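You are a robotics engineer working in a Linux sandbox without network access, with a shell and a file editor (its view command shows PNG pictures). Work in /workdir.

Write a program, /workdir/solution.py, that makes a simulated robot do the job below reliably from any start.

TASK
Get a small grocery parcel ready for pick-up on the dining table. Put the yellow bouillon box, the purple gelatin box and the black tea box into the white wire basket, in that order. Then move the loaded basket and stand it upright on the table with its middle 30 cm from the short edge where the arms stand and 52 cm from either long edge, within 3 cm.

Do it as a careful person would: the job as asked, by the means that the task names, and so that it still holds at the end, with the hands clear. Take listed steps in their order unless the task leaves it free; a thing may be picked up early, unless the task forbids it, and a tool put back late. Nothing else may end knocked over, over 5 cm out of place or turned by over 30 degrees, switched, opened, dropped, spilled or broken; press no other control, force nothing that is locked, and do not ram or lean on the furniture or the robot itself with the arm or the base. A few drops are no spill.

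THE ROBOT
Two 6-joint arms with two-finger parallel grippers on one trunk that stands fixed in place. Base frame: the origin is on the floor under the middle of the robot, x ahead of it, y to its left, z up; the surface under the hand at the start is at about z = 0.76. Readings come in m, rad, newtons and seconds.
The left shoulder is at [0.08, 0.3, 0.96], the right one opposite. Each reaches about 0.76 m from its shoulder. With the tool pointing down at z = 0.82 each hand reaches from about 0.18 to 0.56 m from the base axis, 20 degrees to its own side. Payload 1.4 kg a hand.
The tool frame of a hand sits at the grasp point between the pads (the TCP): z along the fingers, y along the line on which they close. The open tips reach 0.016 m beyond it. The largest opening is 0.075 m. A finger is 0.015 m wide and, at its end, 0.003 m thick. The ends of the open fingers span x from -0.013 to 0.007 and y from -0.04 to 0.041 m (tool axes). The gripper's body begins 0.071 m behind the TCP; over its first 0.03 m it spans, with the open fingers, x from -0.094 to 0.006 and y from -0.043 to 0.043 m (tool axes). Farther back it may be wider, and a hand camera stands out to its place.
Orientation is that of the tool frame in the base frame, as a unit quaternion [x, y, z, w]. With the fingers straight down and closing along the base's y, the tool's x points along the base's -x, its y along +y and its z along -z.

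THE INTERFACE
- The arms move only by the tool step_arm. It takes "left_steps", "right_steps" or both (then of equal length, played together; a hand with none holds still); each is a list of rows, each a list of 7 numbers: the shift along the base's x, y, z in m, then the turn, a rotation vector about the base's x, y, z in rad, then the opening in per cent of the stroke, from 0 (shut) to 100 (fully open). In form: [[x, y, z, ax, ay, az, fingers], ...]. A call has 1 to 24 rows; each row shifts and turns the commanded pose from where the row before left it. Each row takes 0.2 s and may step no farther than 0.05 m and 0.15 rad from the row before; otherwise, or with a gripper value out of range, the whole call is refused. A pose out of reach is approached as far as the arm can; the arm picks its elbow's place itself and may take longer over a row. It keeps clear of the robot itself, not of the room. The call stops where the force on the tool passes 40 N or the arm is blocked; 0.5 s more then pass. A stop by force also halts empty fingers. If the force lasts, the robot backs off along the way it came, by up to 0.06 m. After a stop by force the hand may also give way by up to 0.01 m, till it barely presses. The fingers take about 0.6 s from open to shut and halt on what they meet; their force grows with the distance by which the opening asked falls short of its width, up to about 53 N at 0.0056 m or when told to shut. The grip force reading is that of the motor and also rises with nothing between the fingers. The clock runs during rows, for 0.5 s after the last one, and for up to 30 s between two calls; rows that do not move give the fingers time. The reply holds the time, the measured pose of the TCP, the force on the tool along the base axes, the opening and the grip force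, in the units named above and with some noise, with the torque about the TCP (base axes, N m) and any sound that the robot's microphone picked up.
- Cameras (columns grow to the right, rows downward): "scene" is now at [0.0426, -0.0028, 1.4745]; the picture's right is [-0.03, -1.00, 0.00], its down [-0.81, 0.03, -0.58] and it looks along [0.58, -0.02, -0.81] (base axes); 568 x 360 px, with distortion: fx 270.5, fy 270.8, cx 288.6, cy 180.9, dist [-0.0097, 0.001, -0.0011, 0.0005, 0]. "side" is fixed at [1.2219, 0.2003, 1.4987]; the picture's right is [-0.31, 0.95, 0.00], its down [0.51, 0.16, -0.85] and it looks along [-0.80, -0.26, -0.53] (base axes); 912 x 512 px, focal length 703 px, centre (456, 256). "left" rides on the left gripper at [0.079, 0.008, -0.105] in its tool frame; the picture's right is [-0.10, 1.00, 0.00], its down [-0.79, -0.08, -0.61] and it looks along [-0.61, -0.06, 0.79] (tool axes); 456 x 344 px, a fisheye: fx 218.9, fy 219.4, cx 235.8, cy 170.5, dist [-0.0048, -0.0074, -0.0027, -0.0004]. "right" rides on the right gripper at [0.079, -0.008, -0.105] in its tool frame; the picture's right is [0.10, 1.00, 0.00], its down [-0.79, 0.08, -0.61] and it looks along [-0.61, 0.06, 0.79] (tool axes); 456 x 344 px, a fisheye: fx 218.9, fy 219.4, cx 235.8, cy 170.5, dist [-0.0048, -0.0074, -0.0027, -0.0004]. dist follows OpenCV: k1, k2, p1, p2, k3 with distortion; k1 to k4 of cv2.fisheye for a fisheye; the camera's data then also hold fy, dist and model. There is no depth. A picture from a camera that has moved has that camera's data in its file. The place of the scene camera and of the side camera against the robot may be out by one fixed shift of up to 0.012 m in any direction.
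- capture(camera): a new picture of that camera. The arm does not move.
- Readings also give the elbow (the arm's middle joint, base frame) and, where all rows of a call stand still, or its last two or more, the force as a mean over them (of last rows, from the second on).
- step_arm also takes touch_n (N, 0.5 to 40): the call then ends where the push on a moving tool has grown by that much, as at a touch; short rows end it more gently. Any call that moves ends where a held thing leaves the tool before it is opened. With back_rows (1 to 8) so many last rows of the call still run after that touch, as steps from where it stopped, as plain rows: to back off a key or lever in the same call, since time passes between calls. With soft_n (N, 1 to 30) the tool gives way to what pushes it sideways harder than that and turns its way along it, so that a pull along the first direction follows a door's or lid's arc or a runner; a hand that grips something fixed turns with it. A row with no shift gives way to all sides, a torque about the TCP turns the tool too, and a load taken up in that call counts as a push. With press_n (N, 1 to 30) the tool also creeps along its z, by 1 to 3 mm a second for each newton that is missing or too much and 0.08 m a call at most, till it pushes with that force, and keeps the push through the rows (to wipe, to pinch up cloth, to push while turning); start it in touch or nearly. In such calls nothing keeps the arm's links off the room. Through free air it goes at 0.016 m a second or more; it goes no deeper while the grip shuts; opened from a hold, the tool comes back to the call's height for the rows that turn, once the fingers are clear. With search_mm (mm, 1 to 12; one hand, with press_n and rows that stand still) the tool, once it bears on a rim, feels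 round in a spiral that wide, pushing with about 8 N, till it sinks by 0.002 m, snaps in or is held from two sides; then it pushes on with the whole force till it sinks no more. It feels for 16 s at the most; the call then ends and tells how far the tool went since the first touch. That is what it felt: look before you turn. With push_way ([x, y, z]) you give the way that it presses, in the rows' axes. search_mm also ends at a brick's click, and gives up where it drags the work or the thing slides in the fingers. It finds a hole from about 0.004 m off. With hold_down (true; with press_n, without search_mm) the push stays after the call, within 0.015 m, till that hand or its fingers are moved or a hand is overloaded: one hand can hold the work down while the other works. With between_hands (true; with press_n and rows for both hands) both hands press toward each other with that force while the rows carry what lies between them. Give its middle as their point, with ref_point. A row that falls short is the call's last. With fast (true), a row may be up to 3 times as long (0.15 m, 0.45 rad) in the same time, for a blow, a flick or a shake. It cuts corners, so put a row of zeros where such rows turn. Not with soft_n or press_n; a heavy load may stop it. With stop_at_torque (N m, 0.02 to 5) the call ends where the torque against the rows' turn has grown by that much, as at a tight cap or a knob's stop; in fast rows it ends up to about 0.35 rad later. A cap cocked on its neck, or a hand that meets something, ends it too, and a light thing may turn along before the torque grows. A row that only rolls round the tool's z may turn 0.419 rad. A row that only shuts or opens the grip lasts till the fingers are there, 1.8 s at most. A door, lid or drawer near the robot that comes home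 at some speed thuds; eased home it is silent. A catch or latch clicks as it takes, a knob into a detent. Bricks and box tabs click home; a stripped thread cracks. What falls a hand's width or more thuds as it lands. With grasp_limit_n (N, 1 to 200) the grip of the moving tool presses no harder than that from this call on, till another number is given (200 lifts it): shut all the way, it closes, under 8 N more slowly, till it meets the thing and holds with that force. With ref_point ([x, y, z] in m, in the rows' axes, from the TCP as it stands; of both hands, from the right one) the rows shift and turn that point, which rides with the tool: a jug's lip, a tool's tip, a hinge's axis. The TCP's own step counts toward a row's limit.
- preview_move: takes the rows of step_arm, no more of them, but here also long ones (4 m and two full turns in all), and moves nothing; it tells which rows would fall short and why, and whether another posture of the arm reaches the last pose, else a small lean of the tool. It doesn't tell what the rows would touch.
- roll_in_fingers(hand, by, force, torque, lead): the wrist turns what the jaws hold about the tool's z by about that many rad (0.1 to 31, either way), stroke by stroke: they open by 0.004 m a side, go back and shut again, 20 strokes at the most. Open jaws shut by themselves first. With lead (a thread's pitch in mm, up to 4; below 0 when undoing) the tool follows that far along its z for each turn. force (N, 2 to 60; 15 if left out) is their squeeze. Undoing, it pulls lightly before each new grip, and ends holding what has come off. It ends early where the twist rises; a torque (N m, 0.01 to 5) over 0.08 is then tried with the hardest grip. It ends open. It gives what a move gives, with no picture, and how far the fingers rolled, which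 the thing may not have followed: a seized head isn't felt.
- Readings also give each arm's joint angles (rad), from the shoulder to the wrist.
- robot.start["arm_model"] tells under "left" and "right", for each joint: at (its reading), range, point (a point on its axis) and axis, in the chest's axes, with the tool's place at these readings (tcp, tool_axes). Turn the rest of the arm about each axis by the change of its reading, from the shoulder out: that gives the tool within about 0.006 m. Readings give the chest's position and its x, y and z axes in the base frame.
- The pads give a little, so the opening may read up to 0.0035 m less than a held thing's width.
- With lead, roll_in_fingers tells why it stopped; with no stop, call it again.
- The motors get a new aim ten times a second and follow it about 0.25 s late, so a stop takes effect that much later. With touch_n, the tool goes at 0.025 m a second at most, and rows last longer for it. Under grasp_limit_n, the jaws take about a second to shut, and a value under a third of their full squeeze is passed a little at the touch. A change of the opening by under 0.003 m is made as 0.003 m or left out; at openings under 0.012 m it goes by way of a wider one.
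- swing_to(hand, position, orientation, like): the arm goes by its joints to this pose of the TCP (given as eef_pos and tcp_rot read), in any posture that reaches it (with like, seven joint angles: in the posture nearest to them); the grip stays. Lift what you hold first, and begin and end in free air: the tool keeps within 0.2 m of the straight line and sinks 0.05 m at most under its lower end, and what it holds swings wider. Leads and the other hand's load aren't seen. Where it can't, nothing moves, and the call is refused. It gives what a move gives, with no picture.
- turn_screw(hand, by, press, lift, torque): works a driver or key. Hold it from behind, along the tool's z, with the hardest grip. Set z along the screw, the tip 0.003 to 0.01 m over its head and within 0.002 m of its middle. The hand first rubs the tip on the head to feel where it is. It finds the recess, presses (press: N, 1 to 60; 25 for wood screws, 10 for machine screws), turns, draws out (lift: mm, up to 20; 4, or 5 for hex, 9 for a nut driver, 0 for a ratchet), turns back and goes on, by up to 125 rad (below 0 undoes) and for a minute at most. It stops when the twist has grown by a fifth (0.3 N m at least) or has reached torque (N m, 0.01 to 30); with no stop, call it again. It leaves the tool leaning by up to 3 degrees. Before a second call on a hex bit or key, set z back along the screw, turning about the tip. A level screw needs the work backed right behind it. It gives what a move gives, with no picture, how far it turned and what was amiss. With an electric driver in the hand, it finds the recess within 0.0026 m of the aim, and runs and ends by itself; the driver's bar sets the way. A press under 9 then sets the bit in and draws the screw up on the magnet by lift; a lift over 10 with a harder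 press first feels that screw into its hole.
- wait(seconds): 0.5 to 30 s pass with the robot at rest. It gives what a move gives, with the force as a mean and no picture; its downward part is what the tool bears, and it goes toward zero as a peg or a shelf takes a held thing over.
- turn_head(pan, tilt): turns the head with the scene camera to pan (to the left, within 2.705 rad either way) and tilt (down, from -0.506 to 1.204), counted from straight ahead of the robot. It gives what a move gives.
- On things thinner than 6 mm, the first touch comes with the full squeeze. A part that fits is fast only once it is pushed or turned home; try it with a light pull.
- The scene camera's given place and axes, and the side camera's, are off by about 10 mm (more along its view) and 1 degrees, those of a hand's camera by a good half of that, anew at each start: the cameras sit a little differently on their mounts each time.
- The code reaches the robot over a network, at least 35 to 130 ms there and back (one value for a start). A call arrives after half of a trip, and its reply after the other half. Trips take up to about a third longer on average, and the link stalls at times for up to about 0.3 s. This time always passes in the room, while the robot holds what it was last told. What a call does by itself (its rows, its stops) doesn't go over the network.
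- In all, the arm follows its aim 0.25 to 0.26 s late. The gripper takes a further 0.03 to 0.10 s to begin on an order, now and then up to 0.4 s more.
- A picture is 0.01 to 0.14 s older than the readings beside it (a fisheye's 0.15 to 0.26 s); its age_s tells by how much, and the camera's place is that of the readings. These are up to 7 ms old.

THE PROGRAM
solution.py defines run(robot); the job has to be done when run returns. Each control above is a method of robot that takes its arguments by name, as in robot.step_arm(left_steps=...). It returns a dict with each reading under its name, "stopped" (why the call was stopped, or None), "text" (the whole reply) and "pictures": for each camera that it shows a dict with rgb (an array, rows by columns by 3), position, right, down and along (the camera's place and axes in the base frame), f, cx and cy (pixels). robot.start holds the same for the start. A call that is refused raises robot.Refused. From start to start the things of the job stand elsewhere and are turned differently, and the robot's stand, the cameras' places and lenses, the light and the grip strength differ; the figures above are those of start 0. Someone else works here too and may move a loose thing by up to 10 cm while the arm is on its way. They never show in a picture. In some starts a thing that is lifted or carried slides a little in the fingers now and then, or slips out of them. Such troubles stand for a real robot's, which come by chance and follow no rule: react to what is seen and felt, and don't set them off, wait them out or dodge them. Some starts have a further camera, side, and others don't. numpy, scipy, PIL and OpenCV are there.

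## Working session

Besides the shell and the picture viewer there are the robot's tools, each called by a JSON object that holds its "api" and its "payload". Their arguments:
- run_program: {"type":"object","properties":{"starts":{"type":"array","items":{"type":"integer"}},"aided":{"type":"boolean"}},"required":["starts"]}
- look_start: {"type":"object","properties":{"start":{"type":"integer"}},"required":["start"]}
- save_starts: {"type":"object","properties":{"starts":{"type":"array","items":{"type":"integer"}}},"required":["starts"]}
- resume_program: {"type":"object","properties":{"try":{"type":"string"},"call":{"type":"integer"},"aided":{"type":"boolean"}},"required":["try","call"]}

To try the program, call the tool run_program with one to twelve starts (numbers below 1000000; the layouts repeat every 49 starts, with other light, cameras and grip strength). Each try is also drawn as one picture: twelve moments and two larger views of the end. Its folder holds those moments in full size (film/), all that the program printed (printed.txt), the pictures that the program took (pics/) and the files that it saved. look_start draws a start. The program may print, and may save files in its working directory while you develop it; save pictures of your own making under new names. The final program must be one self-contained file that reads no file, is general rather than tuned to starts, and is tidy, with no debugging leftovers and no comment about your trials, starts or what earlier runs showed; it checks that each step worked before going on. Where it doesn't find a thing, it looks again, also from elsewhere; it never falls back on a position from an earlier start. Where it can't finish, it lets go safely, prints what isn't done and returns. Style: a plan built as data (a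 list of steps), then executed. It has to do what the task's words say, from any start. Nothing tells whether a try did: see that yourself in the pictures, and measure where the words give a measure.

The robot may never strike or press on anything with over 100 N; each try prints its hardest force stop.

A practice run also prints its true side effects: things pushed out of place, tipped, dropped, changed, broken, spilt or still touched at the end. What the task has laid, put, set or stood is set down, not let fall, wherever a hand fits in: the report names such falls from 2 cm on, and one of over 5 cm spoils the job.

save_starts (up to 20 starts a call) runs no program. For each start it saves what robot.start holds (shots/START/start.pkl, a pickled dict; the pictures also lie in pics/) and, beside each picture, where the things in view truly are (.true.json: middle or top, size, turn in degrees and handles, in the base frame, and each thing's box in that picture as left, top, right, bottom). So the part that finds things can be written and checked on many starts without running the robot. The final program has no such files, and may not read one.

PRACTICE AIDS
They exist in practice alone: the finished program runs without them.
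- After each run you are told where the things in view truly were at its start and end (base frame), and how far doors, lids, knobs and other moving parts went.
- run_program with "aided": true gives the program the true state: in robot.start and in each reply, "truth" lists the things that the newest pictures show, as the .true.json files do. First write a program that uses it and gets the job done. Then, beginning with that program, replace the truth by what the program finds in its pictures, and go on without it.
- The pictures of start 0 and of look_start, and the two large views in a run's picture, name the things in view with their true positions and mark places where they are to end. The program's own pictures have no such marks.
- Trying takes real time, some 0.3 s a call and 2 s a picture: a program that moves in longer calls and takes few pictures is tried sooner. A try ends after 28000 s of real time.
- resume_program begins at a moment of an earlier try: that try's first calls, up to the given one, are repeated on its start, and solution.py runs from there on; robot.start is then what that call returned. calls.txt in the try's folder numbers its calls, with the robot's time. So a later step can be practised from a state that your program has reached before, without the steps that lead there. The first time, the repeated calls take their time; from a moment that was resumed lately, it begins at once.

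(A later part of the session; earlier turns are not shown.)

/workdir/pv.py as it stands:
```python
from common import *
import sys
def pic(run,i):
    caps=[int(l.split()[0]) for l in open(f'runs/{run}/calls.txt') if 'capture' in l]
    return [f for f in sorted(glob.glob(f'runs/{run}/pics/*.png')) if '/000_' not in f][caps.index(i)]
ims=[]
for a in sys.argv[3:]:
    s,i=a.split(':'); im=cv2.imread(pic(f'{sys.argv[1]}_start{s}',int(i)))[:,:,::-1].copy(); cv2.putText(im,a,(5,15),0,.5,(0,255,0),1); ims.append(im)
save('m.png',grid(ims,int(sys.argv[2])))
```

```bash
cd /workdir && cat src/a_geometry.py src/b_camera.py
```

```text
"""Pack three grocery boxes into a wire basket and stand the basket at its pick-up place.

The basket's wires serve as a calibration target for the arms and cameras. Everything after
that is planned in the calibrated frame, checked against fresh pictures and planned anew
when a thing is not where it was. Lengths are in m, angles in rad, poses are 4 x 4 matrices.
"""
import contextlib
import copy
import functools
from collections.abc import Callable
from dataclasses import dataclass, replace

import cv2
import numpy as np
from scipy.spatial.transform import Rotation

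# ---------------------------------------------------------------------------- geometry

TABLE_Z = 0.76
TABLE_LENGTH, TABLE_WIDTH = 2.04, 1.04
GOAL_FROM_EDGE = 0.3
UP = np.array([0.0, 0.0, 1.0])
RNG = np.random.default_rng(0)


def pose(position=(0, 0, 0), turn=(0, 0, 0)):
    """Pose(s) from position(s) and rotation vector(s)."""
    position, turn = np.broadcast_arrays(np.asarray(position, float), np.asarray(turn, float))
    out = np.zeros(position.shape[:-1] + (4, 4))
    out[..., :3, :3] = Rotation.from_rotvec(np.array(turn).reshape(-1, 3)).as_matrix().reshape(
        turn.shape + (3,))
    out[..., :3, 3] = position
    out[..., 3, 3] = 1
    return out


def flat_pose(x, y, yaw, z=TABLE_Z):
    """Level pose(s), on the table unless a height is given."""
    x, y, yaw, z = np.broadcast_arrays(x, y, yaw, z)
    return pose(np.stack([x, y, z], -1), yaw[..., None] * UP)


def twist(frame):
    """Position and rotation vector of a pose, as six numbers."""
    return np.r_[frame[:3, 3], Rotation.from_matrix(frame[:3, :3]).as_rotvec()]


def inv(frame):
    return np.linalg.inv(frame)


def place(frame, points):
    """Points (..., n, 3) given in a frame, in the axes that the frame is given in."""
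    return points @ np.swapaxes(frame[..., :3, :3], -1, -2) + frame[..., None, :3, 3]


def shifted(frame, by):
    out = np.array(frame)
    out[..., :3, 3] += by
    return out


def difference(start, end):
    """The shift and turn in the base's axes that lead from one pose to another."""
    return np.r_[end[:3, 3] - start[:3, 3], Rotation.from_matrix(end[:3, :3] @ start[:3, :3].T).as_rotvec()]


def moved(frame, step):
    """Pose(s) after such a shift and turn."""
    return pose(frame[..., :3, 3] + step[..., :3], step[..., 3:]) @ shifted(frame, -frame[..., :3, 3])


def between(start, end, count):
    """Poses on the straight way from one pose to another, both included."""
    return moved(start, np.linspace(0, 1, count)[:, None] * difference(start, end))


def stride(start, end):
    """The length of that way; a turn counts as the path of a point 0.3 m off its axis."""
    step = difference(start, end)
    return max(norm(step[:3]), 0.3 * norm(step[3:]))


def scattered(frames, sigma, count):
    """So many random poses about each of these, with a spread of six numbers in its own axes."""
    draws = RNG.normal(size=(count, 1, 6)) * sigma
    return (frames @ pose(draws[..., :3], draws[..., 3:])).reshape(-1, 4, 4)


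def yaw_of(frame):
    return np.arctan2(frame[..., 1, 0], frame[..., 0, 0])


def norm(vectors):
    return np.sqrt(np.einsum("...i,...i", vectors, vectors))


def wrap(angle, period=2 * np.pi):
    return (angle + period / 2) % period - period / 2


def lattice(*axes):
    """Every combination of the values, one row each."""
    return np.stack(np.meshgrid(*axes, indexing="ij"), -1).reshape(-1, len(axes))


def jacobian(function, x, step=1e-5):
    """Value and derivative of a vector function."""
    value = function(x)
    return value, np.stack([function(x + step * e) - value for e in np.eye(len(x))], -1) / step


# ---------------------------------------------------------------------------- arm kinematics

SIDE = {"left": 1.0, "right": -1.0}
ARM_BASE = {hand: np.array([0.06, 0.3 * side, 0.96]) for hand, side in SIDE.items()}
SHOULDER_OUT, UPPER_ARM, FOREARM, FOREARM_BEND, WRIST_LINK = 0.02, 0.264, 0.2522, 0.2402, 0.074
WRIST_TO_TCP = np.array([0.044, 0.0, 0.1662])
JOINT_LOW = np.array([-2.583, -1.536, 0.035, -1.536, 0.035, -2.059])
JOINT_HIGH = np.array([3.019, 2.059, 3.054, 1.536, 3.107, 2.059])
STRAIGHTEST_ELBOW = 0.5
HOME_JOINTS = np.array([0.0, 0.46, 1.62, 1.06, np.pi / 2, 0.0])


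def forward(hand, joints):
    """Tool pose and the places of shoulder, elbow, wrist pitch joint and wrist centre."""
    side = SIDE[hand]
    base, upper, fore, pitch, yaw, roll = (joints[..., i, None] for i in range(6))
    out = np.cos(base) * [1, 0, 0] - side * np.sin(base) * [0, 1, 0]

    def link(angle):
        return np.sin(angle) * out + np.cos(angle) * UP

    pitch = upper + fore + pitch
    shoulder = ARM_BASE[hand] + SHOULDER_OUT * out
    elbow = shoulder + UPPER_ARM * link(upper)
    hinge = elbow + FOREARM * link(upper + fore - FOREARM_BEND)
    wrist = hinge + WRIST_LINK * link(pitch)
    z = link(pitch) * np.sin(yaw) - side * np.cross(UP, out) * np.cos(yaw)
    x = link(pitch + np.pi / 2)
    x = x * np.cos(roll) - side * np.cross(z, x) * np.sin(roll)
    tool = np.zeros(joints.shape[:-1] + (4, 4))
    tool[..., :3, :3] = np.stack([x, np.cross(z, x), z], -1)
    tool[..., :3, 3] = wrist + tool[..., :3, :3] @ WRIST_TO_TCP
    tool[..., 3, 3] = 1
    return tool, np.stack([shoulder, elbow, hinge, wrist], -2)


def inverse(hand, tool):
    """Joint angles for tool pose(s); NaN where the arm is too short."""
    side = SIDE[hand]
    x, z = tool[..., :3, 0], tool[..., :3, 2]
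    wrist = tool[..., :3, 3] - tool[..., :3, :3] @ WRIST_TO_TCP - ARM_BASE[hand]
    base = np.arctan2(wrist[..., 1], wrist[..., 0])
    out = np.stack([np.cos(base), np.sin(base), 0 * base], -1)
    pitch = np.arctan2((z * out).sum(-1), z[..., 2]) % (2 * np.pi)
    yaw = np.arccos(np.clip(-side * (z * np.cross(UP, out)).sum(-1), -1, 1))
    ahead = norm(wrist[..., :2]) - SHOULDER_OUT - WRIST_LINK * np.sin(pitch)
    height = wrist[..., 2] - WRIST_LINK * np.cos(pitch)
    cosine = (ahead ** 2 + height ** 2 - UPPER_ARM ** 2 - FOREARM ** 2) / (2 * UPPER_ARM * FOREARM)
    bend = np.arccos(np.where(np.abs(cosine) <= 1, cosine, np.nan))
    upper = np.arctan2(ahead, height) - np.arctan2(FOREARM * np.sin(bend),
                                                   UPPER_ARM + FOREARM * np.cos(bend))
    fore = bend + FOREARM_BEND
    x0 = out * np.cos(pitch)[..., None] - UP * np.sin(pitch)[..., None]
    roll = np.arctan2((x * np.cross(z, x0)).sum(-1), (x * x0).sum(-1))
    return np.stack([-side * base, upper, fore, pitch - upper - fore, yaw, -side * roll], -1)


def within_limits(joints, margin=0.04):
    """Whether the joints are off their stops and the elbow is short of straight."""
    inside = (joints > JOINT_LOW + margin) & (joints < JOINT_HIGH - margin)
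    return inside.all(-1) & (joints[..., 2] > STRAIGHTEST_ELBOW + 3 * margin)


def tool_pose(position, heading, tilt, roll=0.0):
    """Tool pointing down, swung up by tilt toward the heading and rolled about its own z."""
    heading, tilt, roll = (np.asarray(a, float)[..., None] for a in (heading, tilt, roll))
    return pose(position, heading * UP) @ pose(turn=(np.pi - tilt) * [0, 1, 0]) @ pose(turn=roll * UP)


# ---------------------------------------------------------------------------- pictures

FAR = 9.0


def sample(image, pixels, blend=cv2.INTER_LINEAR):
    """Values of an image at pixels (..., 2)."""
    flat = pixels.reshape(-1, 2).astype(np.float32)
    rows = np.vstack([flat, np.zeros((1024 - len(flat) % 1024, 2), np.float32)]).reshape(-1, 1024, 2)
    values = cv2.remap(image, rows, None, blend, borderMode=cv2.BORDER_REPLICATE)
    return values.reshape(-1, *image.shape[2:])[:len(flat)].reshape(pixels.shape[:-1] + image.shape[2:])


def blur(image, sigma):
    return cv2.GaussianBlur(image.astype(np.float32), (0, 0), sigma)


class View:
    """One picture with its lens, the pose it was given with and the pose it is believed to have."""

    def __init__(self, camera, picture, joints=None):
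        self.camera, self.joints = camera, joints
        self.rgb = np.asarray(picture["rgb"], np.float32)
        self.gray = self.rgb.mean(2)
        axes = np.array([picture["right"], picture["down"], picture["along"]], float).T
        self.given = pose(picture["position"], Rotation.from_matrix(axes).as_rotvec())
        self.pose = self.given
        self.focal = np.array([picture["f"], picture.get("fy", picture["f"])])
        self.centre = np.array([picture["cx"], picture["cy"]])
        self.fisheye = picture.get("model") == "fisheye"
        self.dist = np.array(picture.get("dist", np.zeros(5)), float)
        self.depth = np.full(self.gray.shape, FAR, np.float32)

    def pixels(self, points):
        """Pixels of points in the camera's own axes, and whether they are in the picture."""
        x, y, z = np.moveaxis(points, -1, 0)
        k = self.dist
        if self.fisheye:
            radius = np.hypot(x, y) + 1e-9
            angle = np.arctan2(radius, z)
            scale = angle * np.polyval(np.r_[k[3::-1], 1], angle ** 2) / radius
            u, v, inside = x * scale, y * scale, angle < 1.0
        else:
            x, y = x / np.maximum(z, 0.01), y / np.maximum(z, 0.01)
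            r2 = x * x + y * y
            scale = np.polyval([k[4], k[1], k[0], 1], r2)
            u = x * scale + 2 * k[2] * x * y + k[3] * (r2 + 2 * x * x)
            v = y * scale + 2 * k[3] * x * y + k[2] * (r2 + 2 * y * y)
            inside = (z > 0.05) & (r2 < 2.5)
        pixels = np.stack([u, v], -1) * self.focal + self.centre
        return pixels, inside & ((pixels > 1) & (pixels < np.array(self.gray.shape[::-1]) - 2)).all(-1)

    def visible(self, points):
        """As pixels(), but a point behind something known counts as out of the picture."""
        pixels, inside = self.pixels(points)
        return pixels, inside & (sample(self.depth, pixels, cv2.INTER_NEAREST) > norm(points))

    def project(self, points):
        """Pixels of points in the base frame, and whether they can be seen."""
        return self.visible((points - self.pose[:3, 3]) @ self.pose[:3, :3])

    def behind(self, bodies=(), rods=()):
        """The same view, blocked by convex bodies (corners) and by rods (start, end, radius) in the base frame."""
        view, to_camera = copy.copy(self), inv(self.pose)
        view.depth = np.full_like(self.depth, FAR)
        if len(rods):
            ends = place(to_camera, rods[:, :6].reshape(-1, 2, 3))
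            pixels, inside = self.pixels(ends)
            distances = np.where(inside.all(1), norm(ends[:, 0]), 0)
            for i in np.argsort(-distances)[:np.count_nonzero(distances)]:
                cv2.line(view.depth, *np.round(8 * pixels[i]).astype(int), distances[i],
                         int(2 * rods[i, 6] * self.focal[0] / distances[i] + 2), shift=3)
        for corners in bodies:
            corners = place(to_camera, corners)
            points = ((corners[:, None] + corners) / 2).reshape(-1, 3)
            points = points[points[:, 2] > (0.15 if self.fisheye else 0.45) * norm(points)]
            if len(points) > 2:
                hull = cv2.convexHull(np.round(self.pixels(points)[0]).astype(np.int32))
                body = cv2.fillConvexPoly(np.full_like(self.depth, FAR), hull, np.percentile(norm(points), 20))
                view.depth = np.minimum(view.depth, body)
        view.depth = np.minimum(view.depth, self.depth)
        return view


MAP_STEP = 0.005
MAP_X, MAP_Y = np.arange(0.1, 1.15, MAP_STEP), np.arange(-0.85, 0.85, MAP_STEP)


def top_view(view, image, height):
    """An image of the view laid out on a level plane (rows x, columns y); zero where unseen."""
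    pixels, seen = view.project(lattice(MAP_X, MAP_Y, [height]))
    return (sample(image, pixels) * seen).astype(np.float32).reshape(len(MAP_X), len(MAP_Y))


def peaks(score, count, spacing):
    """Indices of the highest values of a top view that lie some way apart."""
    size = 2 * int(spacing / MAP_STEP) + 1
    tops = np.argwhere((score >= cv2.dilate(score, np.ones((size, size), np.uint8))) & (score > 0))
    return tops[np.argsort(-score[tuple(tops.T)])[:count]]


class Scan:
    """Short runs of pixels across the lines of a model that has this pose in a camera's axes."""

    def __init__(self, view, frame, points, ways, reach):
        self.points, self.reach = points, reach
        self.pixels, self.seen = view.visible(place(frame, points))
        along = view.pixels(place(frame, points + 1e-3 * ways))[0] - self.pixels
        self.along = along / (norm(along)[:, None] + 1e-9)
        self.across = self.along[:, ::-1] * [-1, 1]
        self.steps = np.arange(-reach, reach + 0.1, 0.5)

    def profile(self, image, offset):
        at = self.pixels[:, None] + self.across[:, None] * (self.steps + offset)[..., None]
        return sum(sample(image, at + self.along[:, None] * k) for k in (-1.5, 0, 1.5)) / 3

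    def settle(self, strength, clear, shape):
        """Note where each line truly runs: at the top of the shape, where it is strongest and near."""
        best = np.argmax(strength * (1 - 0.3 * (self.steps / self.reach) ** 2), 1)
        rows, best = np.arange(len(best)), np.clip(best, 1, len(self.steps) - 2)
        before, top, after = (shape[rows, best + k] for k in (-1, 0, 1))
        offset = self.steps[best] + 0.5 * np.clip(
            (before - after) / (2 * np.minimum(before - 2 * top + after, -1e-6)), -1, 1)
        self.targets = self.pixels + self.across * offset[:, None]
        self.found = self.seen & clear[rows, best] & (np.abs(offset) < self.reach - 0.4)
        return self


@dataclass
class Sighting:
    """A thing's pose in a camera's axes, with the information that the picture holds on it."""
    pose: np.ndarray
    information: np.ndarray
    matched: int
    share: float
    likeness: float = 0.0
    shown: float = 0.0


UNSEEN = Sighting(pose(FAR * UP), np.eye(6), 0, 0.0)


def fit_lines(view, match, guess, spread, scale=1.0, start=None):
    """Pull a model's lines onto the picture; its pose (camera axes) is a guess with this covariance."""
    frame, stiffness = guess if start is None else start, np.linalg.inv(spread)
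    for reach in np.round(scale * np.array([6, 6, 5, 4, 3, 3, 2, 2])):
        scan = match(view, frame, reach)
        found = scan.found
        if found.sum() < 12:
            return UNSEEN

        def misses(x):
            pixels = view.pixels(place(frame @ pose(x[:3], x[3:]), scan.points[found]))[0]
            return ((pixels - scan.targets[found]) * scan.across[found]).sum(1)

        for _ in range(2):
            error, slope = jacobian(misses, np.zeros(6))
            weighted = slope.T / (1 + (4 * error / reach) ** 2) / (0.6 * scale) ** 2
            step = -np.linalg.solve(weighted @ slope + stiffness,
                                    weighted @ error + stiffness @ twist(inv(guess) @ frame))
            frame = frame @ pose(step[:3], step[3:])
    matched = int((np.abs(error) < 0.7 * scale).sum())
    return Sighting(frame, weighted @ slope, matched, matched / scan.seen.sum())


# ---------------------------------------------------------------------------- the basket in a picture

# Basket frame: origin under its middle, y along its length.
BASKET_HALF = 0.1, 0.18
BASKET_CORNER, BASKET_FLOOR, BASKET_RIM = 0.025, 0.006, 0.154
HANDLE_OUT, HANDLE_HALF, HANDLE_Z = 0.192, 0.05, 0.166
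CROSS_WIRES, LONG_WIRES = np.linspace(-0.14, 0.1, 5), np.linspace(-0.07, 0.065, 4)


def basket_wires():
    """Points along the basket's wires, with the wire's direction and radius at each."""
    (a, b), wires = BASKET_HALF, []
    for s in (1, -1):
        for z in (0.004, BASKET_RIM):
            wires += [((s * a, -0.15, z), (s * a, 0.15, z), 0.003),
                      ((-0.07, s * b, z), (0.07, s * b, z), 0.003)]
        wires += [((-0.04, s * HANDLE_OUT, HANDLE_Z), (0.04, s * HANDLE_OUT, HANDLE_Z), 0.004)]
        wires += [((s * a, y, 0.02), (s * a, y, 0.145), 0.002) for y in CROSS_WIRES]
        wires += [((x, s * b, 0.02), (x, s * b, 0.145), 0.002) for x in LONG_WIRES]
    wires += [((-0.085, y, 0.001), (0.085, y, 0.001), 0.002) for y in CROSS_WIRES]
    wires += [((x, -0.165, 0.004), (x, 0.165, 0.004), 0.002) for x in LONG_WIRES]
    rows = []
    for start, end, radius in wires:
        run = np.subtract(end, start)
        count = round(norm(run) / 0.018)
        rows += [np.r_[start + run * (i + 0.5) / count, run / norm(run), radius] for i in range(count)]
    rows = np.array(rows)
    return rows[:, :3], rows[:, 3:6], rows[:, 6]


WIRE_POINTS, WIRE_WAYS, WIRE_RADII = basket_wires()


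def wire_rods(basket):
    return np.c_[(*(place(basket, WIRE_POINTS + s * WIRE_WAYS) for s in (-0.011, 0.011)), WIRE_RADII)]


def line_image(view):
    """High on thin white lines."""
    whiteness = blur(view.rgb.min(2), 0.7)
    size = 11 if view.fisheye else 7
    return np.clip(cv2.morphologyEx(whiteness, cv2.MORPH_TOPHAT, np.ones((size, size), np.uint8)) - 8, 0, 50)


def match_wires(view, basket, reach):
    """For each wire point, the middle of the nearest bright line across it."""
    scan = Scan(view, basket, WIRE_POINTS, WIRE_WAYS, reach)
    half = np.maximum(WIRE_RADII * view.focal[0] / norm(place(basket, WIRE_POINTS)), 0.7)[:, None]
    middle = sum(scan.profile(view.gray, k * half) for k in (-0.55, 0, 0.55)) / 3
    left, right = scan.profile(view.gray, half + 1.5), scan.profile(view.gray, -half - 1.5)
    ridge, contrast = middle - (left + right) / 2, middle - np.maximum(left, right)
    return scan.settle(np.minimum(ridge, 2 * contrast), contrast > 10, ridge)


def best_basket(view, guesses, spread):
    fits = [fit_lines(view, match_wires, guess, spread) for guess in guesses]
    return max(fits, key=lambda fit: fit.matched * fit.share, default=UNSEEN)


def is_basket(sighting):
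    return sighting.matched >= 70 and sighting.share >= 0.45


def track_basket(view, expected, spread):
    """Find the basket about an expected pose (camera axes) that is uncertain by this covariance."""
    fit = fit_lines(view, match_wires, expected, 4 * spread)
    if is_basket(fit) and fit.share > 0.65:
        return fit
    draws = RNG.multivariate_normal(np.zeros(6), 2 * spread, 6000)
    guesses = expected @ pose(draws[:, :3], draws[:, 3:])
    lines = line_image(view)
    pixels, seen = view.visible(place(guesses, WIRE_POINTS[::3]))
    score = (sample(blur(lines, 2) - blur(lines, 7), pixels) * seen).sum(1)
    return best_basket(view, [expected, *guesses[np.argsort(-score)[:12]]], 4 * spread)


def search_basket(view):
    """Find the basket anywhere on the table, by its floor and rim in two top views."""
    lines, size = line_image(view), 45
    planes = []
    for height in (0.004, BASKET_RIM):
        top = top_view(view, lines, TABLE_Z + height)
        planes.append((blur(top, 1) - blur(top, 4), WIRE_POINTS[np.abs(WIRE_POINTS[:, 2] - height) < 0.004]))
    yaws, scores = np.radians(np.arange(-180, 180, 4)), []
    for yaw in yaws:
        scores.append(0)
        for top, points in planes:
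            cells = np.round(place(flat_pose(0, 0, yaw), points)[:, :2] / MAP_STEP).astype(int) + size
            pattern = np.zeros((2 * size + 1, 2 * size + 1), np.float32)
            pattern[tuple(cells.T)] = len(points) ** -0.5
            scores[-1] = scores[-1] + cv2.filter2D(top, -1, pattern, borderType=cv2.BORDER_CONSTANT)
    scores = np.array(scores)
    guesses = [inv(view.pose) @ flat_pose(MAP_X[i], MAP_Y[j], yaws[scores[:, i, j].argmax()] + flip)
               for i, j in peaks(scores.max(0), 5, 0.015) for flip in (0, np.pi)]
    return best_basket(view, guesses, np.diag([0.03, 0.03, 0.02, 0.03, 0.03, 0.1]) ** 2)
```

```bash
cd /workdir && cat src/c_boxes.py src/c_table.py src/c_xcal.py | cut -c1-200
```

```text
# ---------------------------------------------------------------------------- the boxes in a picture


def yellowness(rgb):
    return (rgb[..., :2].min(-1) - rgb[..., 2]) / (rgb.max(-1) + 15) / 0.5


def purpleness(rgb):
    return (rgb[..., ::2].min(-1) - rgb[..., 1]) / (rgb.max(-1) + 15) / 0.2


def blackness(rgb):
    light = np.log(rgb[..., 0] + 10)
    return 0.45 + blur(light, 25) - light - 2 * np.maximum(np.maximum(yellowness(rgb), purpleness(rgb)) - 0.5, 0)


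class Carton:
    """A kind of box: its size, how its colour is told and the white print on its faces.

    A patch of print is (axis of its face, half width, lower edge, upper edge, whiteness).
    """

    def __init__(self, size, tint, leniency, patches):
        self.size, self.tint, self.leniency = np.array(size), tint, leniency
        cells, edges = [], []
        for face in range(3):
            u, v = np.delete(np.eye(3), face, 0)
            wide, high = u @ self.size / 2, v @ self.size / 2
            own = [patch[1:] for patch in patches if patch[0] == face]
            cells += self.face_cells(face, u, v, wide, high, own)
            for printed, (half, low, top, _) in [(0, (wide, -high, high, 0)), *((1, patch) for patch in own)]:
                for middle, out, way, length in ((low * v, -v, u, 2 * half), (top * v, v, u, 2 * half), *(
                        (s * half * u + (low + top) / 2 * v, s * u, v, top - low) for s in (1, -1))):
                    if not printed or middle @ out < np.abs(out) @ self.size / 2 - 0.001:
                        count = round(length / 0.005)
                        edges += [(face, printed, *(middle + way * length * ((i + 0.5) / count - 0.5)), *way, *out)
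                                  for i in range(count)]
        cells, edges = np.array(cells), np.array(edges)
        self.cell_faces, self.cells = np.eye(3)[cells[:, 0].astype(int)], cells[:, 3:]
        self.cell_areas, self.cell_whites = cells[:, 1], cells[:, 2]
        self.edge_faces, self.printed = np.eye(3)[edges[:, 0].astype(int)], edges[:, 1] > 0
        self.edges, self.ways, self.outs = edges[:, 2:5], edges[:, 5:8], edges[:, 8:]

    @staticmethod
    def face_cells(face, u, v, wide, high, patches):
        """A face cut into cells: (face, area, whiteness, place on the face) for each."""
        columns, rows = max(round(wide / 0.008), 4), max(round(high / 0.004), 4)
        fine = lattice(*((np.arange(5 * n) + 0.5) / (2.5 * n) * half - half for n, half in ((columns, wide), (rows, high))))
        white = sum((whiteness * ((np.abs(fine[:, 0]) < half) & (fine[:, 1] > low) & (fine[:, 1] < top))
                     for half, low, top, whiteness in patches), np.zeros(len(fine)))
        cells = np.c_[white, fine].reshape(columns, 5, rows, 5, 3).mean((1, 3)).reshape(-1, 3)
        return [(face, 4 * wide * high / len(cells), white, *(a * u + b * v)) for white, a, b in cells]


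CARTONS = {
    "bouillon box": Carton((0.085, 0.0235, 0.072), yellowness, 1.25, [
        (0, 0.01, -0.036, 0.03, 0.9), (1, 0.016, -0.015, -0.001, 0.7)]),
    "gelatin box": Carton((0.085, 0.03, 0.075), purpleness, 0.9, [
        (0, 0.012, -0.0075, 0.03, 0.85), (0, 0.012, -0.0305, -0.0165, 0.6), (2, 0.034, -0.006, 0.006, 0.45),
        (1, 0.035, 0.0085, 0.021, 0.45), (1, 0.0125, -0.021, 0.004, 0.6), (1, 0.0425, -0.0375, -0.025, 0.8)]),
    "tea box": Carton((0.12, 0.065, 0.075), blackness, 1.3, [
        (0, 0.026, -0.0075, 0.03, 0.85), (0, 0.026, -0.0305, -0.0165, 0.6), (2, 0.049, -0.006, 0.006, 0.45),
        (1, 0.05, 0.0085, 0.021, 0.45), (1, 0.0125, -0.021, 0.004, 0.7), (1, 0.06, -0.0375, -0.025, 0.8)])}


SIGHT_SIGMA = np.r_[[0.003] * 3, [0.01] * 3]
# The faces count alike, unless the top fits worse than the sides: it may be mirroring a lamp.
FACE_WEIGHTS = np.array([(1, 1, 1), (1, 1, 0.25)])


class BoxFinder:
    """Finds one kind of box in one picture, first by its colour and print and then by its edges."""

    def __init__(self, view, carton):
        self.view, self.carton = view, carton
        rgb = blur(view.rgb, 0.7)
        self.layers = np.dstack([np.log(rgb.min(2) + 12), np.clip(carton.tint(rgb), 0, 1), np.log(rgb.max(2) + 12)])

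    def eye(self, frames):
        """The camera's place in the axes of boxes with these poses (camera axes)."""
        return -(frames[..., None, :3, 3] @ frames[..., :3, :3])

    def likeness(self, frames, layers):
        """How well the picture agrees with boxes at these poses, and the share of each that is in sight."""
        carton, eye = self.carton, self.eye(frames)
        faces, white = carton.cell_faces.astype(np.float32), carton.cell_whites.astype(np.float32)
        points = place(frames, carton.cells + faces * np.sign(eye) * carton.size / 2).astype(np.float32)
        pixels, seen = self.view.visible(points)
        slant = np.maximum(np.abs(eye[:, 0]) - carton.size / 2, 0) @ faces.T
        whole = (carton.cell_areas * slant * self.view.focal[0] ** 2 / norm(points) ** 3).astype(np.float32)
        area = whole * seen
        light, tint = np.moveaxis(sample(layers, pixels), -1, 0)[:2]
        total = area @ faces + 1e-3

        def mean(values):
            return (area * values) @ faces / total

        match = (mean(light * white) - mean(light) * mean(white)) / np.sqrt(
            (mean(light ** 2) - mean(light) ** 2 + 0.006) * (mean(white ** 2) - mean(white) ** 2 + 0.002))
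        agreement = match * np.abs(match) + mean((1 - white) * (tint - 0.45))
        likeness = [(agreement * total) @ weights / (total @ weights) for weights in FACE_WEIGHTS]
        return np.maximum(*likeness), area.sum(1) / (whole.sum(1) + 1)

    def match(self, view, frame, reach):
        """For each point on the box's outline and print, the nearest step of the right kind across it."""
        carton, eye = self.carton, self.eye(frame)[0]
        points = carton.edges + carton.edge_faces * np.sign(eye) * carton.size / 2
        scan = Scan(view, frame, points, carton.ways, reach)
        outward = ((view.pixels(place(frame, points + 1e-3 * carton.outs))[0] - scan.pixels) * scan.across).sum(1)
        crease = carton.outs @ eye > np.abs(carton.outs) @ carton.size / 2
        facing = carton.edge_faces @ (np.abs(eye) - carton.size / 2) / norm(eye - points)
        scan.seen &= np.where(carton.printed, facing > 0.25, (facing > 0) & ~crease)
        inward = -np.sign(outward)[:, None]
        white, tint, light = np.moveaxis(scan.profile(self.layers, inward) - scan.profile(self.layers, -inward), -1, 0)
        step = np.where(carton.printed[:, None], white, np.maximum(tint, 0) + 0.5 * np.abs(light))
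        return scan.settle(step, step > 0.1, step)

    def candidates(self, frames, sigma, count):
        """A few distinct poses near any of these (camera axes), at which the box looks most like the picture."""
        for fineness in (1, 0.6, 0.35):
            layers = self.blurred(frames, 0.005 * fineness)
            likeness, shown = np.hstack([self.likeness(part, layers)
                                         for part in np.array_split(frames, len(frames) // 2000 + 1)])
            scores, best = likeness * np.sqrt(shown), []
            while len(best) < 6 * count * fineness and np.isfinite(scores.max()):
                best.append(frames[scores.argmax()])
                scores[norm(frames[:, :3, 3] - best[-1][:3, 3]) < 0.008] = -np.inf
            frames = scattered(np.array(best), fineness * np.minimum(sigma, [0.006] * 3 + [0.14] * 3), 120)
        return best[:count]

    def blurred(self, frames, length):
        return blur(self.layers, length * self.view.focal[0] / np.median(norm(frames[:, :3, 3])) + 0.2)

    def fit(self, guess, sigma, start):
        scale = max(0.0012 * self.view.focal[0] / norm(start[:3, 3]), 0.7)
        fit = fit_lines(self.view, self.match, guess, np.diag(sigma + SIGHT_SIGMA) ** 2, scale, start)
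        likeness, shown = np.ravel(self.likeness(fit.pose[None], self.blurred(start[None], 0.002)))
        return replace(fit, likeness=likeness * self.carton.leniency, shown=shown)

    def shows(self, expected):
        """The share of a box at this pose (base frame) that would be in sight."""
        return self.likeness((inv(self.view.pose) @ expected)[None], self.layers)[1][0]

    def track(self, expected, sigma):
        """The box about a pose (base frame) that is uncertain by sigma in the box's own axes."""
        guess = inv(self.view.pose) @ expected
        plain = self.fit(guess, sigma, guess)
        starts = self.candidates(scattered(guess, 1.5 * sigma, 500), sigma, 2)
        other = max((self.fit(guess, sigma, start) for start in starts), key=merit)
        better = merit(other) > 1.25 * merit(plain) and other.matched > 0.9 * plain.matched
        return other if better else plain

    def search(self, guesses, sigma):
        """The box near any of many poses (base frame)."""
        frames = inv(self.view.pose) @ guesses
        frames = frames[self.view.visible(frames[:, :3, 3])[1]]
        starts = self.candidates(frames, sigma, 6) if len(frames) else []
        return max((self.fit(start, sigma, start) for start in starts), key=merit, default=UNSEEN)


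def merit(sighting):
    """How sure it is that a sighting is of the box."""
    return sighting.likeness * sighting.share * min(sighting.shown / 0.5, sighting.matched / 30, 1)

# ---------------------------------------------------------------------------- the table in a picture

# Table frame: origin at the pick-up place, x along the length, away from the arms.
TABLE_THICKNESS = 0.045
RIM_POINTS = np.vstack([lattice([-GOAL_FROM_EDGE], np.linspace(-0.5, 0.5, 40), [0]),
                        lattice(np.linspace(-0.28, 0.4, 20), [-TABLE_WIDTH / 2, TABLE_WIDTH / 2], [0])])
RIM_OUTS = np.array([(-1, 0, 0)] * 40 + [(0, -1, 0), (0, 1, 0)] * 20)


def rim_steps(view, tables, reach):
    """How clearly the picture gets lighter outward at each rim point of tables at these poses (0 to 1)."""
    light = blur(np.log(view.rgb[..., 2] + 10), 0.8)
    eye = place(inv(tables), view.pose[None, :3, 3])
    side_shows = ((eye - RIM_POINTS) * RIM_OUTS).sum(-1, keepdims=True) > 0
    outline = RIM_POINTS - side_shows * TABLE_THICKNESS * UP
    (inner, inner_seen), (outer, outer_seen) = (view.project(place(tables, outline + way * reach * RIM_OUTS))
                                                for way in (-1, 1))
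    return np.clip((sample(light, outer) - sample(light, inner)) / 0.5, -1, 1) * (inner_seen & outer_seen)


def find_table(views, basket):
    """The pose of the table that the basket stands on, or None if its edges are not clear."""
    x, y, yaw = RNG.uniform([-0.3, -0.45, -1.2], [0.25, 0.45, 1.2], (5000, 3)).T
    tables = flat_pose(*basket[:2, 3], yaw) @ flat_pose(x, y, 0, 0)
    for reach, kept in ((0.04, 40), (0.02, 20), (0.01, 10), (0.005, 10)):
        steps = sum(rim_steps(view, tables, reach) for view in views)
        best = np.argsort(-steps.sum(1))[:kept]
        table, steps = tables[best[0]], steps[best[0]]
        tables = scattered(tables[best], 0.45 * reach * np.array([1, 1, 0, 0, 0, 2]), 900 // kept)
    clear = steps > 0.6
    return table if clear[:40].sum() >= 24 and clear[40:].sum() >= 16 else None

# ---------------------------------------------------------------------------- calibration


def finger_edges():
    """Points along the outline of the open fingers (tool frame), and the way that it runs at each."""
    inner = np.array([(-0.0134, 0.0382, 0.01), (-0.0314, 0.0392, -0.01), (-0.0494, 0.0405, -0.03)])
    outer = np.c_[[0.006] * 6, [0.0574, 0.0532, 0.0489, 0.045, 0.0433, 0.0414], np.linspace(-0.04, 0.01, 6)]
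    runs = [pair for line in (inner, outer, inner[::-1] * [1, -1, 1], outer[::-1] * [1, -1, 1])
            for pair in zip(line, line[1:])]
    rows = np.array([np.r_[start + share * (end - start), (end - start) / norm(end - start)]
                     for start, end in runs for share in np.linspace(0.125, 0.875, 4)])
    return rows[:, :3], rows[:, 3:]


def match_fingers(view, tool, reach):
    """For each point on the fingers' outline, the nearest step from dark to light."""
    scan = Scan(view, tool, *finger_edges(), reach)
    step = scan.profile(view.gray, 1) - scan.profile(view.gray, -1)
    scan.seen[:] = True
    return scan.settle(step, step > 8, step)


class Calibration:
    """A Kalman filter over the errors of the arms and cameras and the basket's place.

    Per arm: six joint offsets, a shift of the whole arm and the pose error of its camera.
    """
    PARTS = {"left": slice(0, 15), "right": slice(15, 30), "scene": slice(30, 36), "basket": slice(36, 39)}
    ARM_SIGMA = np.r_[np.radians([0.7, 0.6, 0.7, 3.5, 3.5, 3.5]), [0.005] * 3,
                      0.004, 0.004, 0.01, np.radians([0.6, 0.6, 0.4])]
    SCENE_SIGMA = np.r_[0.009, 0.009, 0.016, np.radians([1.0, 1.0, 0.7])]
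    PICTURE_SIGMA = np.r_[[0.0008] * 3, np.radians([0.18] * 3)]

    def __init__(self):
        self.state = np.zeros(39)
        self.covariance = np.diag(np.r_[self.ARM_SIGMA, self.ARM_SIGMA, self.SCENE_SIGMA, 1, 1, 1] ** 2)

    def arm_errors(self, hand, state=None):
        """Joint offsets, and the shift that goes with them."""
        errors = (self.state if state is None else state)[self.PARTS[hand]]
        at_home = forward(hand, np.array([HOME_JOINTS, HOME_JOINTS + errors[:6]]))[0][:, :3, 3]
        return errors[:6], errors[6:9] + at_home[0] - at_home[1]

    def tool(self, hand, joints, state=None):
        """The true tool pose at these joint readings."""
        offsets, shift = self.arm_errors(hand, state)
        return shifted(forward(hand, joints + offsets)[0], shift)

    def joints(self, hand, tool):
        """The joint readings at which the tool truly has this pose."""
        offsets, shift = self.arm_errors(hand)
        return inverse(hand, shifted(tool, -shift)) - offsets

    def camera(self, view, state=None):
        """The true pose of the camera that took a picture."""
        error = (self.state if state is None else state)[self.PARTS[view.camera]][-6:]
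        mounted = view.given @ pose(error[:3], error[3:])
        if view.camera not in SIDE:
            return mounted
        return self.tool(view.camera, view.joints, state) @ inv(forward(view.camera, view.joints)[0]) @ mounted

    def basket(self, state=None):
        return flat_pose(*(self.state if state is None else state)[self.PARTS["basket"]])

    def loosen_basket(self, shift, turn):
        """Allow for the basket having moved by about this much."""
        self.covariance[self.PARTS["basket"], self.PARTS["basket"]] += np.diag([shift, shift, turn]) ** 2

    def move_basket(self, basket, shift, turn):
        self.state[self.PARTS["basket"]] = basket[0, 3], basket[1, 3], yaw_of(basket)
        self.loosen_basket(shift, turn)

    def snapshot(self):
        return self.state.copy(), self.covariance.copy()

    def restore(self, snapshot):
        self.state, self.covariance = snapshot

    def linearise(self, view, thing, sighted, state):
        """Miss of a thing's expected pose from its sighted one, the derivative, and the picture's own noise."""
        miss, slope = jacobian(lambda x: twist(inv(sighted) @ inv(self.camera(view, x)) @ thing(x)), state)
        wobble = jacobian(lambda x: twist(inv(sighted) @ pose(x[:3], x[3:]) @ sighted), np.zeros(6))[1]
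        wobble = wobble * self.PICTURE_SIGMA * (1 if view.camera in SIDE and thing == self.basket else 0.3)
        return miss, slope, wobble @ wobble.T

    def expect(self, view, thing):
        """A thing's pose in a camera's axes, and its covariance."""
        expected = inv(self.camera(view)) @ thing(self.state)
        _, slope, noise = self.linearise(view, thing, expected, self.state)
        return expected, slope @ self.covariance @ slope.T + noise

    def absorb(self, view, thing, sighting):
        """Update the filter with a sighting, unless it contradicts what is known."""
        state = self.state
        for _ in range(3):
            miss, slope, noise = self.linearise(view, thing, sighting.pose, state)
            miss = miss + slope @ (self.state - state)
            total = slope @ self.covariance @ slope.T + noise + inv(sighting.information + np.eye(6))
            gain = self.covariance @ slope.T @ inv(total)
            state = self.state - gain @ miss
        if miss @ np.linalg.solve(total, miss) > 45:
            return False
        self.state, self.covariance = state, self.covariance - gain @ total @ gain.T
        return True

    def track(self, view):
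        """Learn from a picture that shows the basket where it is believed to be."""
        sighting = track_basket(view, *self.expect(view, self.basket))
        return is_basket(sighting) and self.absorb(view, self.basket, sighting)

    def relocate(self, view):
        """Find the basket in a picture wherever it stands."""
        sighting, before = search_basket(view), self.snapshot()
        self.move_basket(self.camera(view) @ sighting.pose, 0.2, 1.0)
        found = is_basket(sighting) and self.absorb(view, self.basket, sighting)
        if not found:
            self.restore(before)
        return found

    def learn_fingers(self, views):
        """Learn how a hand's camera sits from its open fingers, which stand out in the mean of its pictures."""
        view = copy.copy(views[0])
        view.gray = np.mean([each.gray for each in views], 0)
        tool = functools.partial(self.tool, view.camera, view.joints)
        sighting = fit_lines(view, match_fingers, *self.expect(view, tool))
        return sighting.share > 0.6 and self.absorb(view, tool, sighting)
```

```bash
cd /workdir && cat src/d_space.py; awk 'length>120{print FILENAME": "FNR": "length}' src/*.py
```

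```text
# ---------------------------------------------------------------------------- free space

MAX_GAP = 0.075
ROOM_HALF_WIDTH = TABLE_WIDTH / 2 + 0.12
SAFE, ROOMY = 0.007, 0.022

# Spheres (x, y, z, radius) in the tool frame; a finger's y is counted from its inner face.
FINGER_SPHERES = np.array([(x, r, z, r) for z, r, xs in (
    (0.013, 0.003, (0.003, -0.006)),
    (0.0, 0.004, (0.002, -0.008, -0.018)),
    (-0.018, 0.006, (0.0, -0.016, -0.033)),
    (-0.036, 0.009, (-0.003, -0.025, -0.046)),
    (-0.058, 0.013, (-0.007, -0.032, -0.057, -0.082))) for x in xs])
HAND_SPHERES = np.vstack([
    lattice([-0.008, -0.032, -0.056, -0.08], [-0.028, 0.0, 0.028], [-0.084], [0.017]),
    lattice([-0.044], [0.0], [-0.115, -0.14], [0.033]),
    lattice([0.0, 0.018, 0.036, 0.054, 0.07], [0.0], [-0.121], [0.007]),
    [(0.088, 0.0, -0.119, 0.021)]])
PALM_SPHERES, LINK_RADIUS = 14, 0.045


def gripper_spheres(gap):
    """Centres (..., n, 3) and radii of the spheres that fill a gripper with this opening."""
    spheres = np.vstack([FINGER_SPHERES, FINGER_SPHERES * [1, -1, 1, 1], HAND_SPHERES])
    sides = np.repeat([0.5, -0.5, 0.0], [len(FINGER_SPHERES)] * 2 + [len(HAND_SPHERES)])
    return spheres[:, :3] + np.multiply.outer(gap, sides)[..., None] * [0, 1, 0], spheres[:, 3]


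def outside(*excess):
    """Signed distance from a cuboid, given how far a point exceeds its half size on each axis."""
    return np.sqrt(sum(np.maximum(e, 0) ** 2 for e in excess)) + np.minimum(functools.reduce(np.maximum, excess), 0)


def coordinates(frame, points):
    """The x, y and z of points (..., n, 3) in the axes of a frame."""
    frame = frame.astype(np.float32)
    turned = np.swapaxes(frame[..., :3, :3], -1, -2)
    return np.moveaxis(turned @ np.swapaxes(points.astype(np.float32), -1, -2) - turned @ frame[..., :3, 3:], -2, 0)


@dataclass
class Block:
    """A cuboid: the pose(s) of its middle and its size along those axes."""
    pose: np.ndarray
    size: np.ndarray

    @property
    def middle(self):
        return self.pose[..., :3, 3]

    def distance(self, points):
        return outside(*(np.abs(c) - float(half) for c, half in zip(coordinates(self.pose, points), self.size / 2)))

    def grid(self):
        return lattice(*(np.linspace(-1, 1, int(length / 0.026) + 2) for length in self.size))

    def corners(self):
        return place(self.pose, lattice(*[(-0.5, 0.5)] * 3) * self.size)

    def offset(self, frame):
        """How far its corners would have to go, at the most, for it to have another pose."""
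        return norm(replace(self, pose=frame).corners() - self.corners()).max()

    def footprint(self):
        """Points all over the underside."""
        grid = self.grid()
        return place(self.pose, grid[grid[:, 2] == -1] * self.size / 2)

    def frame(self):
        """Points along the edges and over the underside."""
        grid = self.grid()
        return place(self.pose, grid[((np.abs(grid) == 1).sum(1) >= 2) | (grid[:, 2] == -1)] * self.size / 2)


TRUNK = [Block(pose((0.0, 0.0, 0.8)), np.array([0.32, 0.8, 0.26])),
         Block(pose((0.0, 0.0, 1.3)), np.array([0.12, 0.12, 0.8]))]


def beyond_wall(basket, points):
    """How far points are outside the basket's walls, seen from above; negative within them."""
    x, y, _ = np.abs(coordinates(basket, points))
    return outside(x - BASKET_HALF[0] + BASKET_CORNER, y - BASKET_HALF[1] + BASKET_CORNER) - BASKET_CORNER


def basket_distance(basket, points):
    """Distance from the basket's walls and handles."""
    x, y, z = np.abs(coordinates(basket, points))
    wall = outside(np.abs(beyond_wall(basket, points)), z - BASKET_RIM) - 0.003
    handle = outside(x - HANDLE_HALF, np.abs(y - HANDLE_OUT + 0.004), np.abs(z - HANDLE_Z + 0.004))
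    return np.minimum(wall, handle - 0.009)


@dataclass
class Space:
    """What an arm has to keep clear of. The table's y runs across it, from the pick-up place."""
    table: np.ndarray
    basket: np.ndarray
    blocks: list

    def plus(self, *blocks):
        return Space(self.table, self.basket, [*self.blocks, *blocks])

    def without_basket(self):
        return Space(self.table, None, self.blocks)

    def beside(self, points):
        """Distance from the things that stand on the table."""
        distance = np.ones(points.shape[:-1]) if self.basket is None else basket_distance(self.basket, points)
        return functools.reduce(np.minimum, [block.distance(points) for block in self.blocks], distance)

    def distance(self, points):
        """Distance from those things, from the table itself and from the room beside it."""
        room = ROOM_HALF_WIDTH - np.abs(coordinates(self.table, points)[1])
        return np.minimum(self.beside(points), np.minimum(points[..., 2] - TABLE_Z, room))

    def on_table(self, points):
        """How far points are within the table's edges."""
        x, y, _ = coordinates(self.table, points)
        return np.minimum(x + GOAL_FROM_EDGE, TABLE_WIDTH / 2 - np.abs(y))


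class Arm:
    """One arm as the planner sees it. Joint angles are as they read, tool poses as they truly are."""

    def __init__(self, hand, calibration):
        self.hand, self.calibration = hand, calibration

    def tool(self, joints):
        return self.calibration.tool(self.hand, joints)

    def joints(self, tool):
        return self.calibration.joints(self.hand, tool)

    def spheres(self, joints, gap, load=None):
        """Spheres that fill the forearm, the gripper and a block that it holds (tool frame)."""
        offsets, shift = self.calibration.arm_errors(self.hand)
        tool, links = forward(self.hand, joints + offsets)
        centres, radii = gripper_spheres(gap)
        blend = np.array([[0, 0.75, 0.25, 0], [0, 0.5, 0.5, 0], [0, 0.25, 0.75, 0], [0, 0, 1, 0], [0, 0, 0, 1]])
        parts = [(blend @ links, np.full(len(blend), LINK_RADIUS)), (place(tool, centres), radii)]
        if load is not None:
            points = load.frame()
            parts.append((place(tool, points), np.zeros(points.shape[-2])))
        return np.concatenate([part[0] for part in parts], -2) + shift, np.concatenate([part[1] for part in parts])

    def bodies(self, joints, gap):
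        """The corners of convex bodies that cover the arm: the fingers and the palm first."""
        offsets, shift = self.calibration.arm_errors(self.hand)
        tool, links = forward(self.hand, joints + offsets)
        centres, radii = gripper_spheres(gap)
        cube = lattice(*[(-0.8, 0.8)] * 3)
        corners = place(tool, centres)[:, None] + radii[:, None, None] * cube @ tool[:3, :3].T
        parts = np.split(corners, np.cumsum([len(FINGER_SPHERES), len(FINGER_SPHERES), PALM_SPHERES]))
        parts += [links[i:i + 2, None] + 1.5 * LINK_RADIUS * cube for i in range(3)]
        return [part.reshape(-1, 3) + shift for part in parts]

    def clearance(self, space, joints, gap, load=None):
        centres, radii = self.spheres(joints, gap, load)
        return (space.plus(*TRUNK).distance(centres) - radii).min(-1)

    def is_raised(self, joints, gap, load=None):
        """Whether the whole hand is higher than anything on the table."""
        centres, radii = self.spheres(joints, gap, load)
        return (centres[..., 2] - radii).min(-1) > TABLE_Z + HANDLE_Z + ROOMY

    def route(self, space, start, goal, gap, load=None):
        """Waypoints in joint space up to the goal, or None: directly, or over two raised postures."""
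        ends = np.array([start, goal])
        end_tools = self.tool(ends)[:, :3, 3]
        end_room = self.clearance(space, ends, gap, load) - 0.002

        def cost(a, b):
            """Length of straight moves, raised where they are tight and infinite where too tight."""
            length = norm((b - a) * [1.5, 1.5, 1.2, 0.8, 0.8, 0.5])
            joints = np.linspace(a, b, int(length.max() / 0.06) + 3)
            away = norm(self.tool(joints)[..., None, :3, 3] - end_tools)
            wanted = np.minimum((end_room + 0.12 * away).min(-1), ROOMY)
            room = self.clearance(space, joints, gap, load)
            tight = (wanted - room).max(0)
            blocked = (room < np.minimum(wanted, 1.5 * SAFE)).any(0)
            return np.where(blocked, np.inf, length + 100 * np.maximum(tight, 0))

        def exits(end):
            """Raised postures that can be reached straight from an end, the cheapest first."""
            postures = end + RNG.normal(size=(5000, 6)) * [0.25, 0.4, 0.3, 0.35, 0.2, 0.3]
            postures = postures[within_limits(postures, 0.06)][:1500]
            postures = postures[self.is_raised(postures, gap, load)]
            postures = np.vstack([postures[np.argsort(norm(postures - end))[:90]], [end]])
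            costs = cost(np.broadcast_to(end, postures.shape), postures)
            best = np.argsort(costs)[:min(8, np.isfinite(costs).sum())]
            return postures[best], costs[best]

        if cost(start, goal) < 1.5 * norm(goal - start) + 0.1:
            return [goal]
        (first, first_cost), (last, last_cost) = exits(start), exits(goal)
        if not len(first) or not len(last):
            return None
        i, j = lattice(np.arange(len(first)), np.arange(len(last))).T
        total = first_cost[i] + cost(first[i], last[j]) + last_cost[j]
        best = total.argmin()
        return [first[i[best]], last[j[best]], goal] if np.isfinite(total[best]) else None

src/c_boxes.py: 48: 124
src/e_plans.py: 317: 121
```

```bash
cd /workdir && python3 pv.py 017 3 35:252 35:268 35:281 35:197 41:75 41:82 && sed -n '/^ *7[0-9] /p;/^ *8[0-9] /p' runs/017_start41/notes.txt | cut -c1-200 | head -30
```

```text
Traceback (most recent call last):
  File "/workdir/pv.py", line 8, in <module>
    s,i=a.split(':'); im=cv2.imread(pic(f'{sys.argv[1]}_start{s}',int(i)))[:,:,::-1].copy(); cv2.putText(im,a,(5,15),0,.5,(0,255,0),1); ims.append(im)
                                    ~~~^^^^^^^^^^^^^^^^^^^^^^^^^^^^^^^^^^
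  File "/workdir/pv.py", line 5, in pic
    return [f for f in sorted(glob.glob(f'runs/{run}/pics/*.png')) if '/000_' not in f][caps.index(i)]
                                                                                        ~~~~~~~~~~^^^
ValueError: 281 is not in list
```

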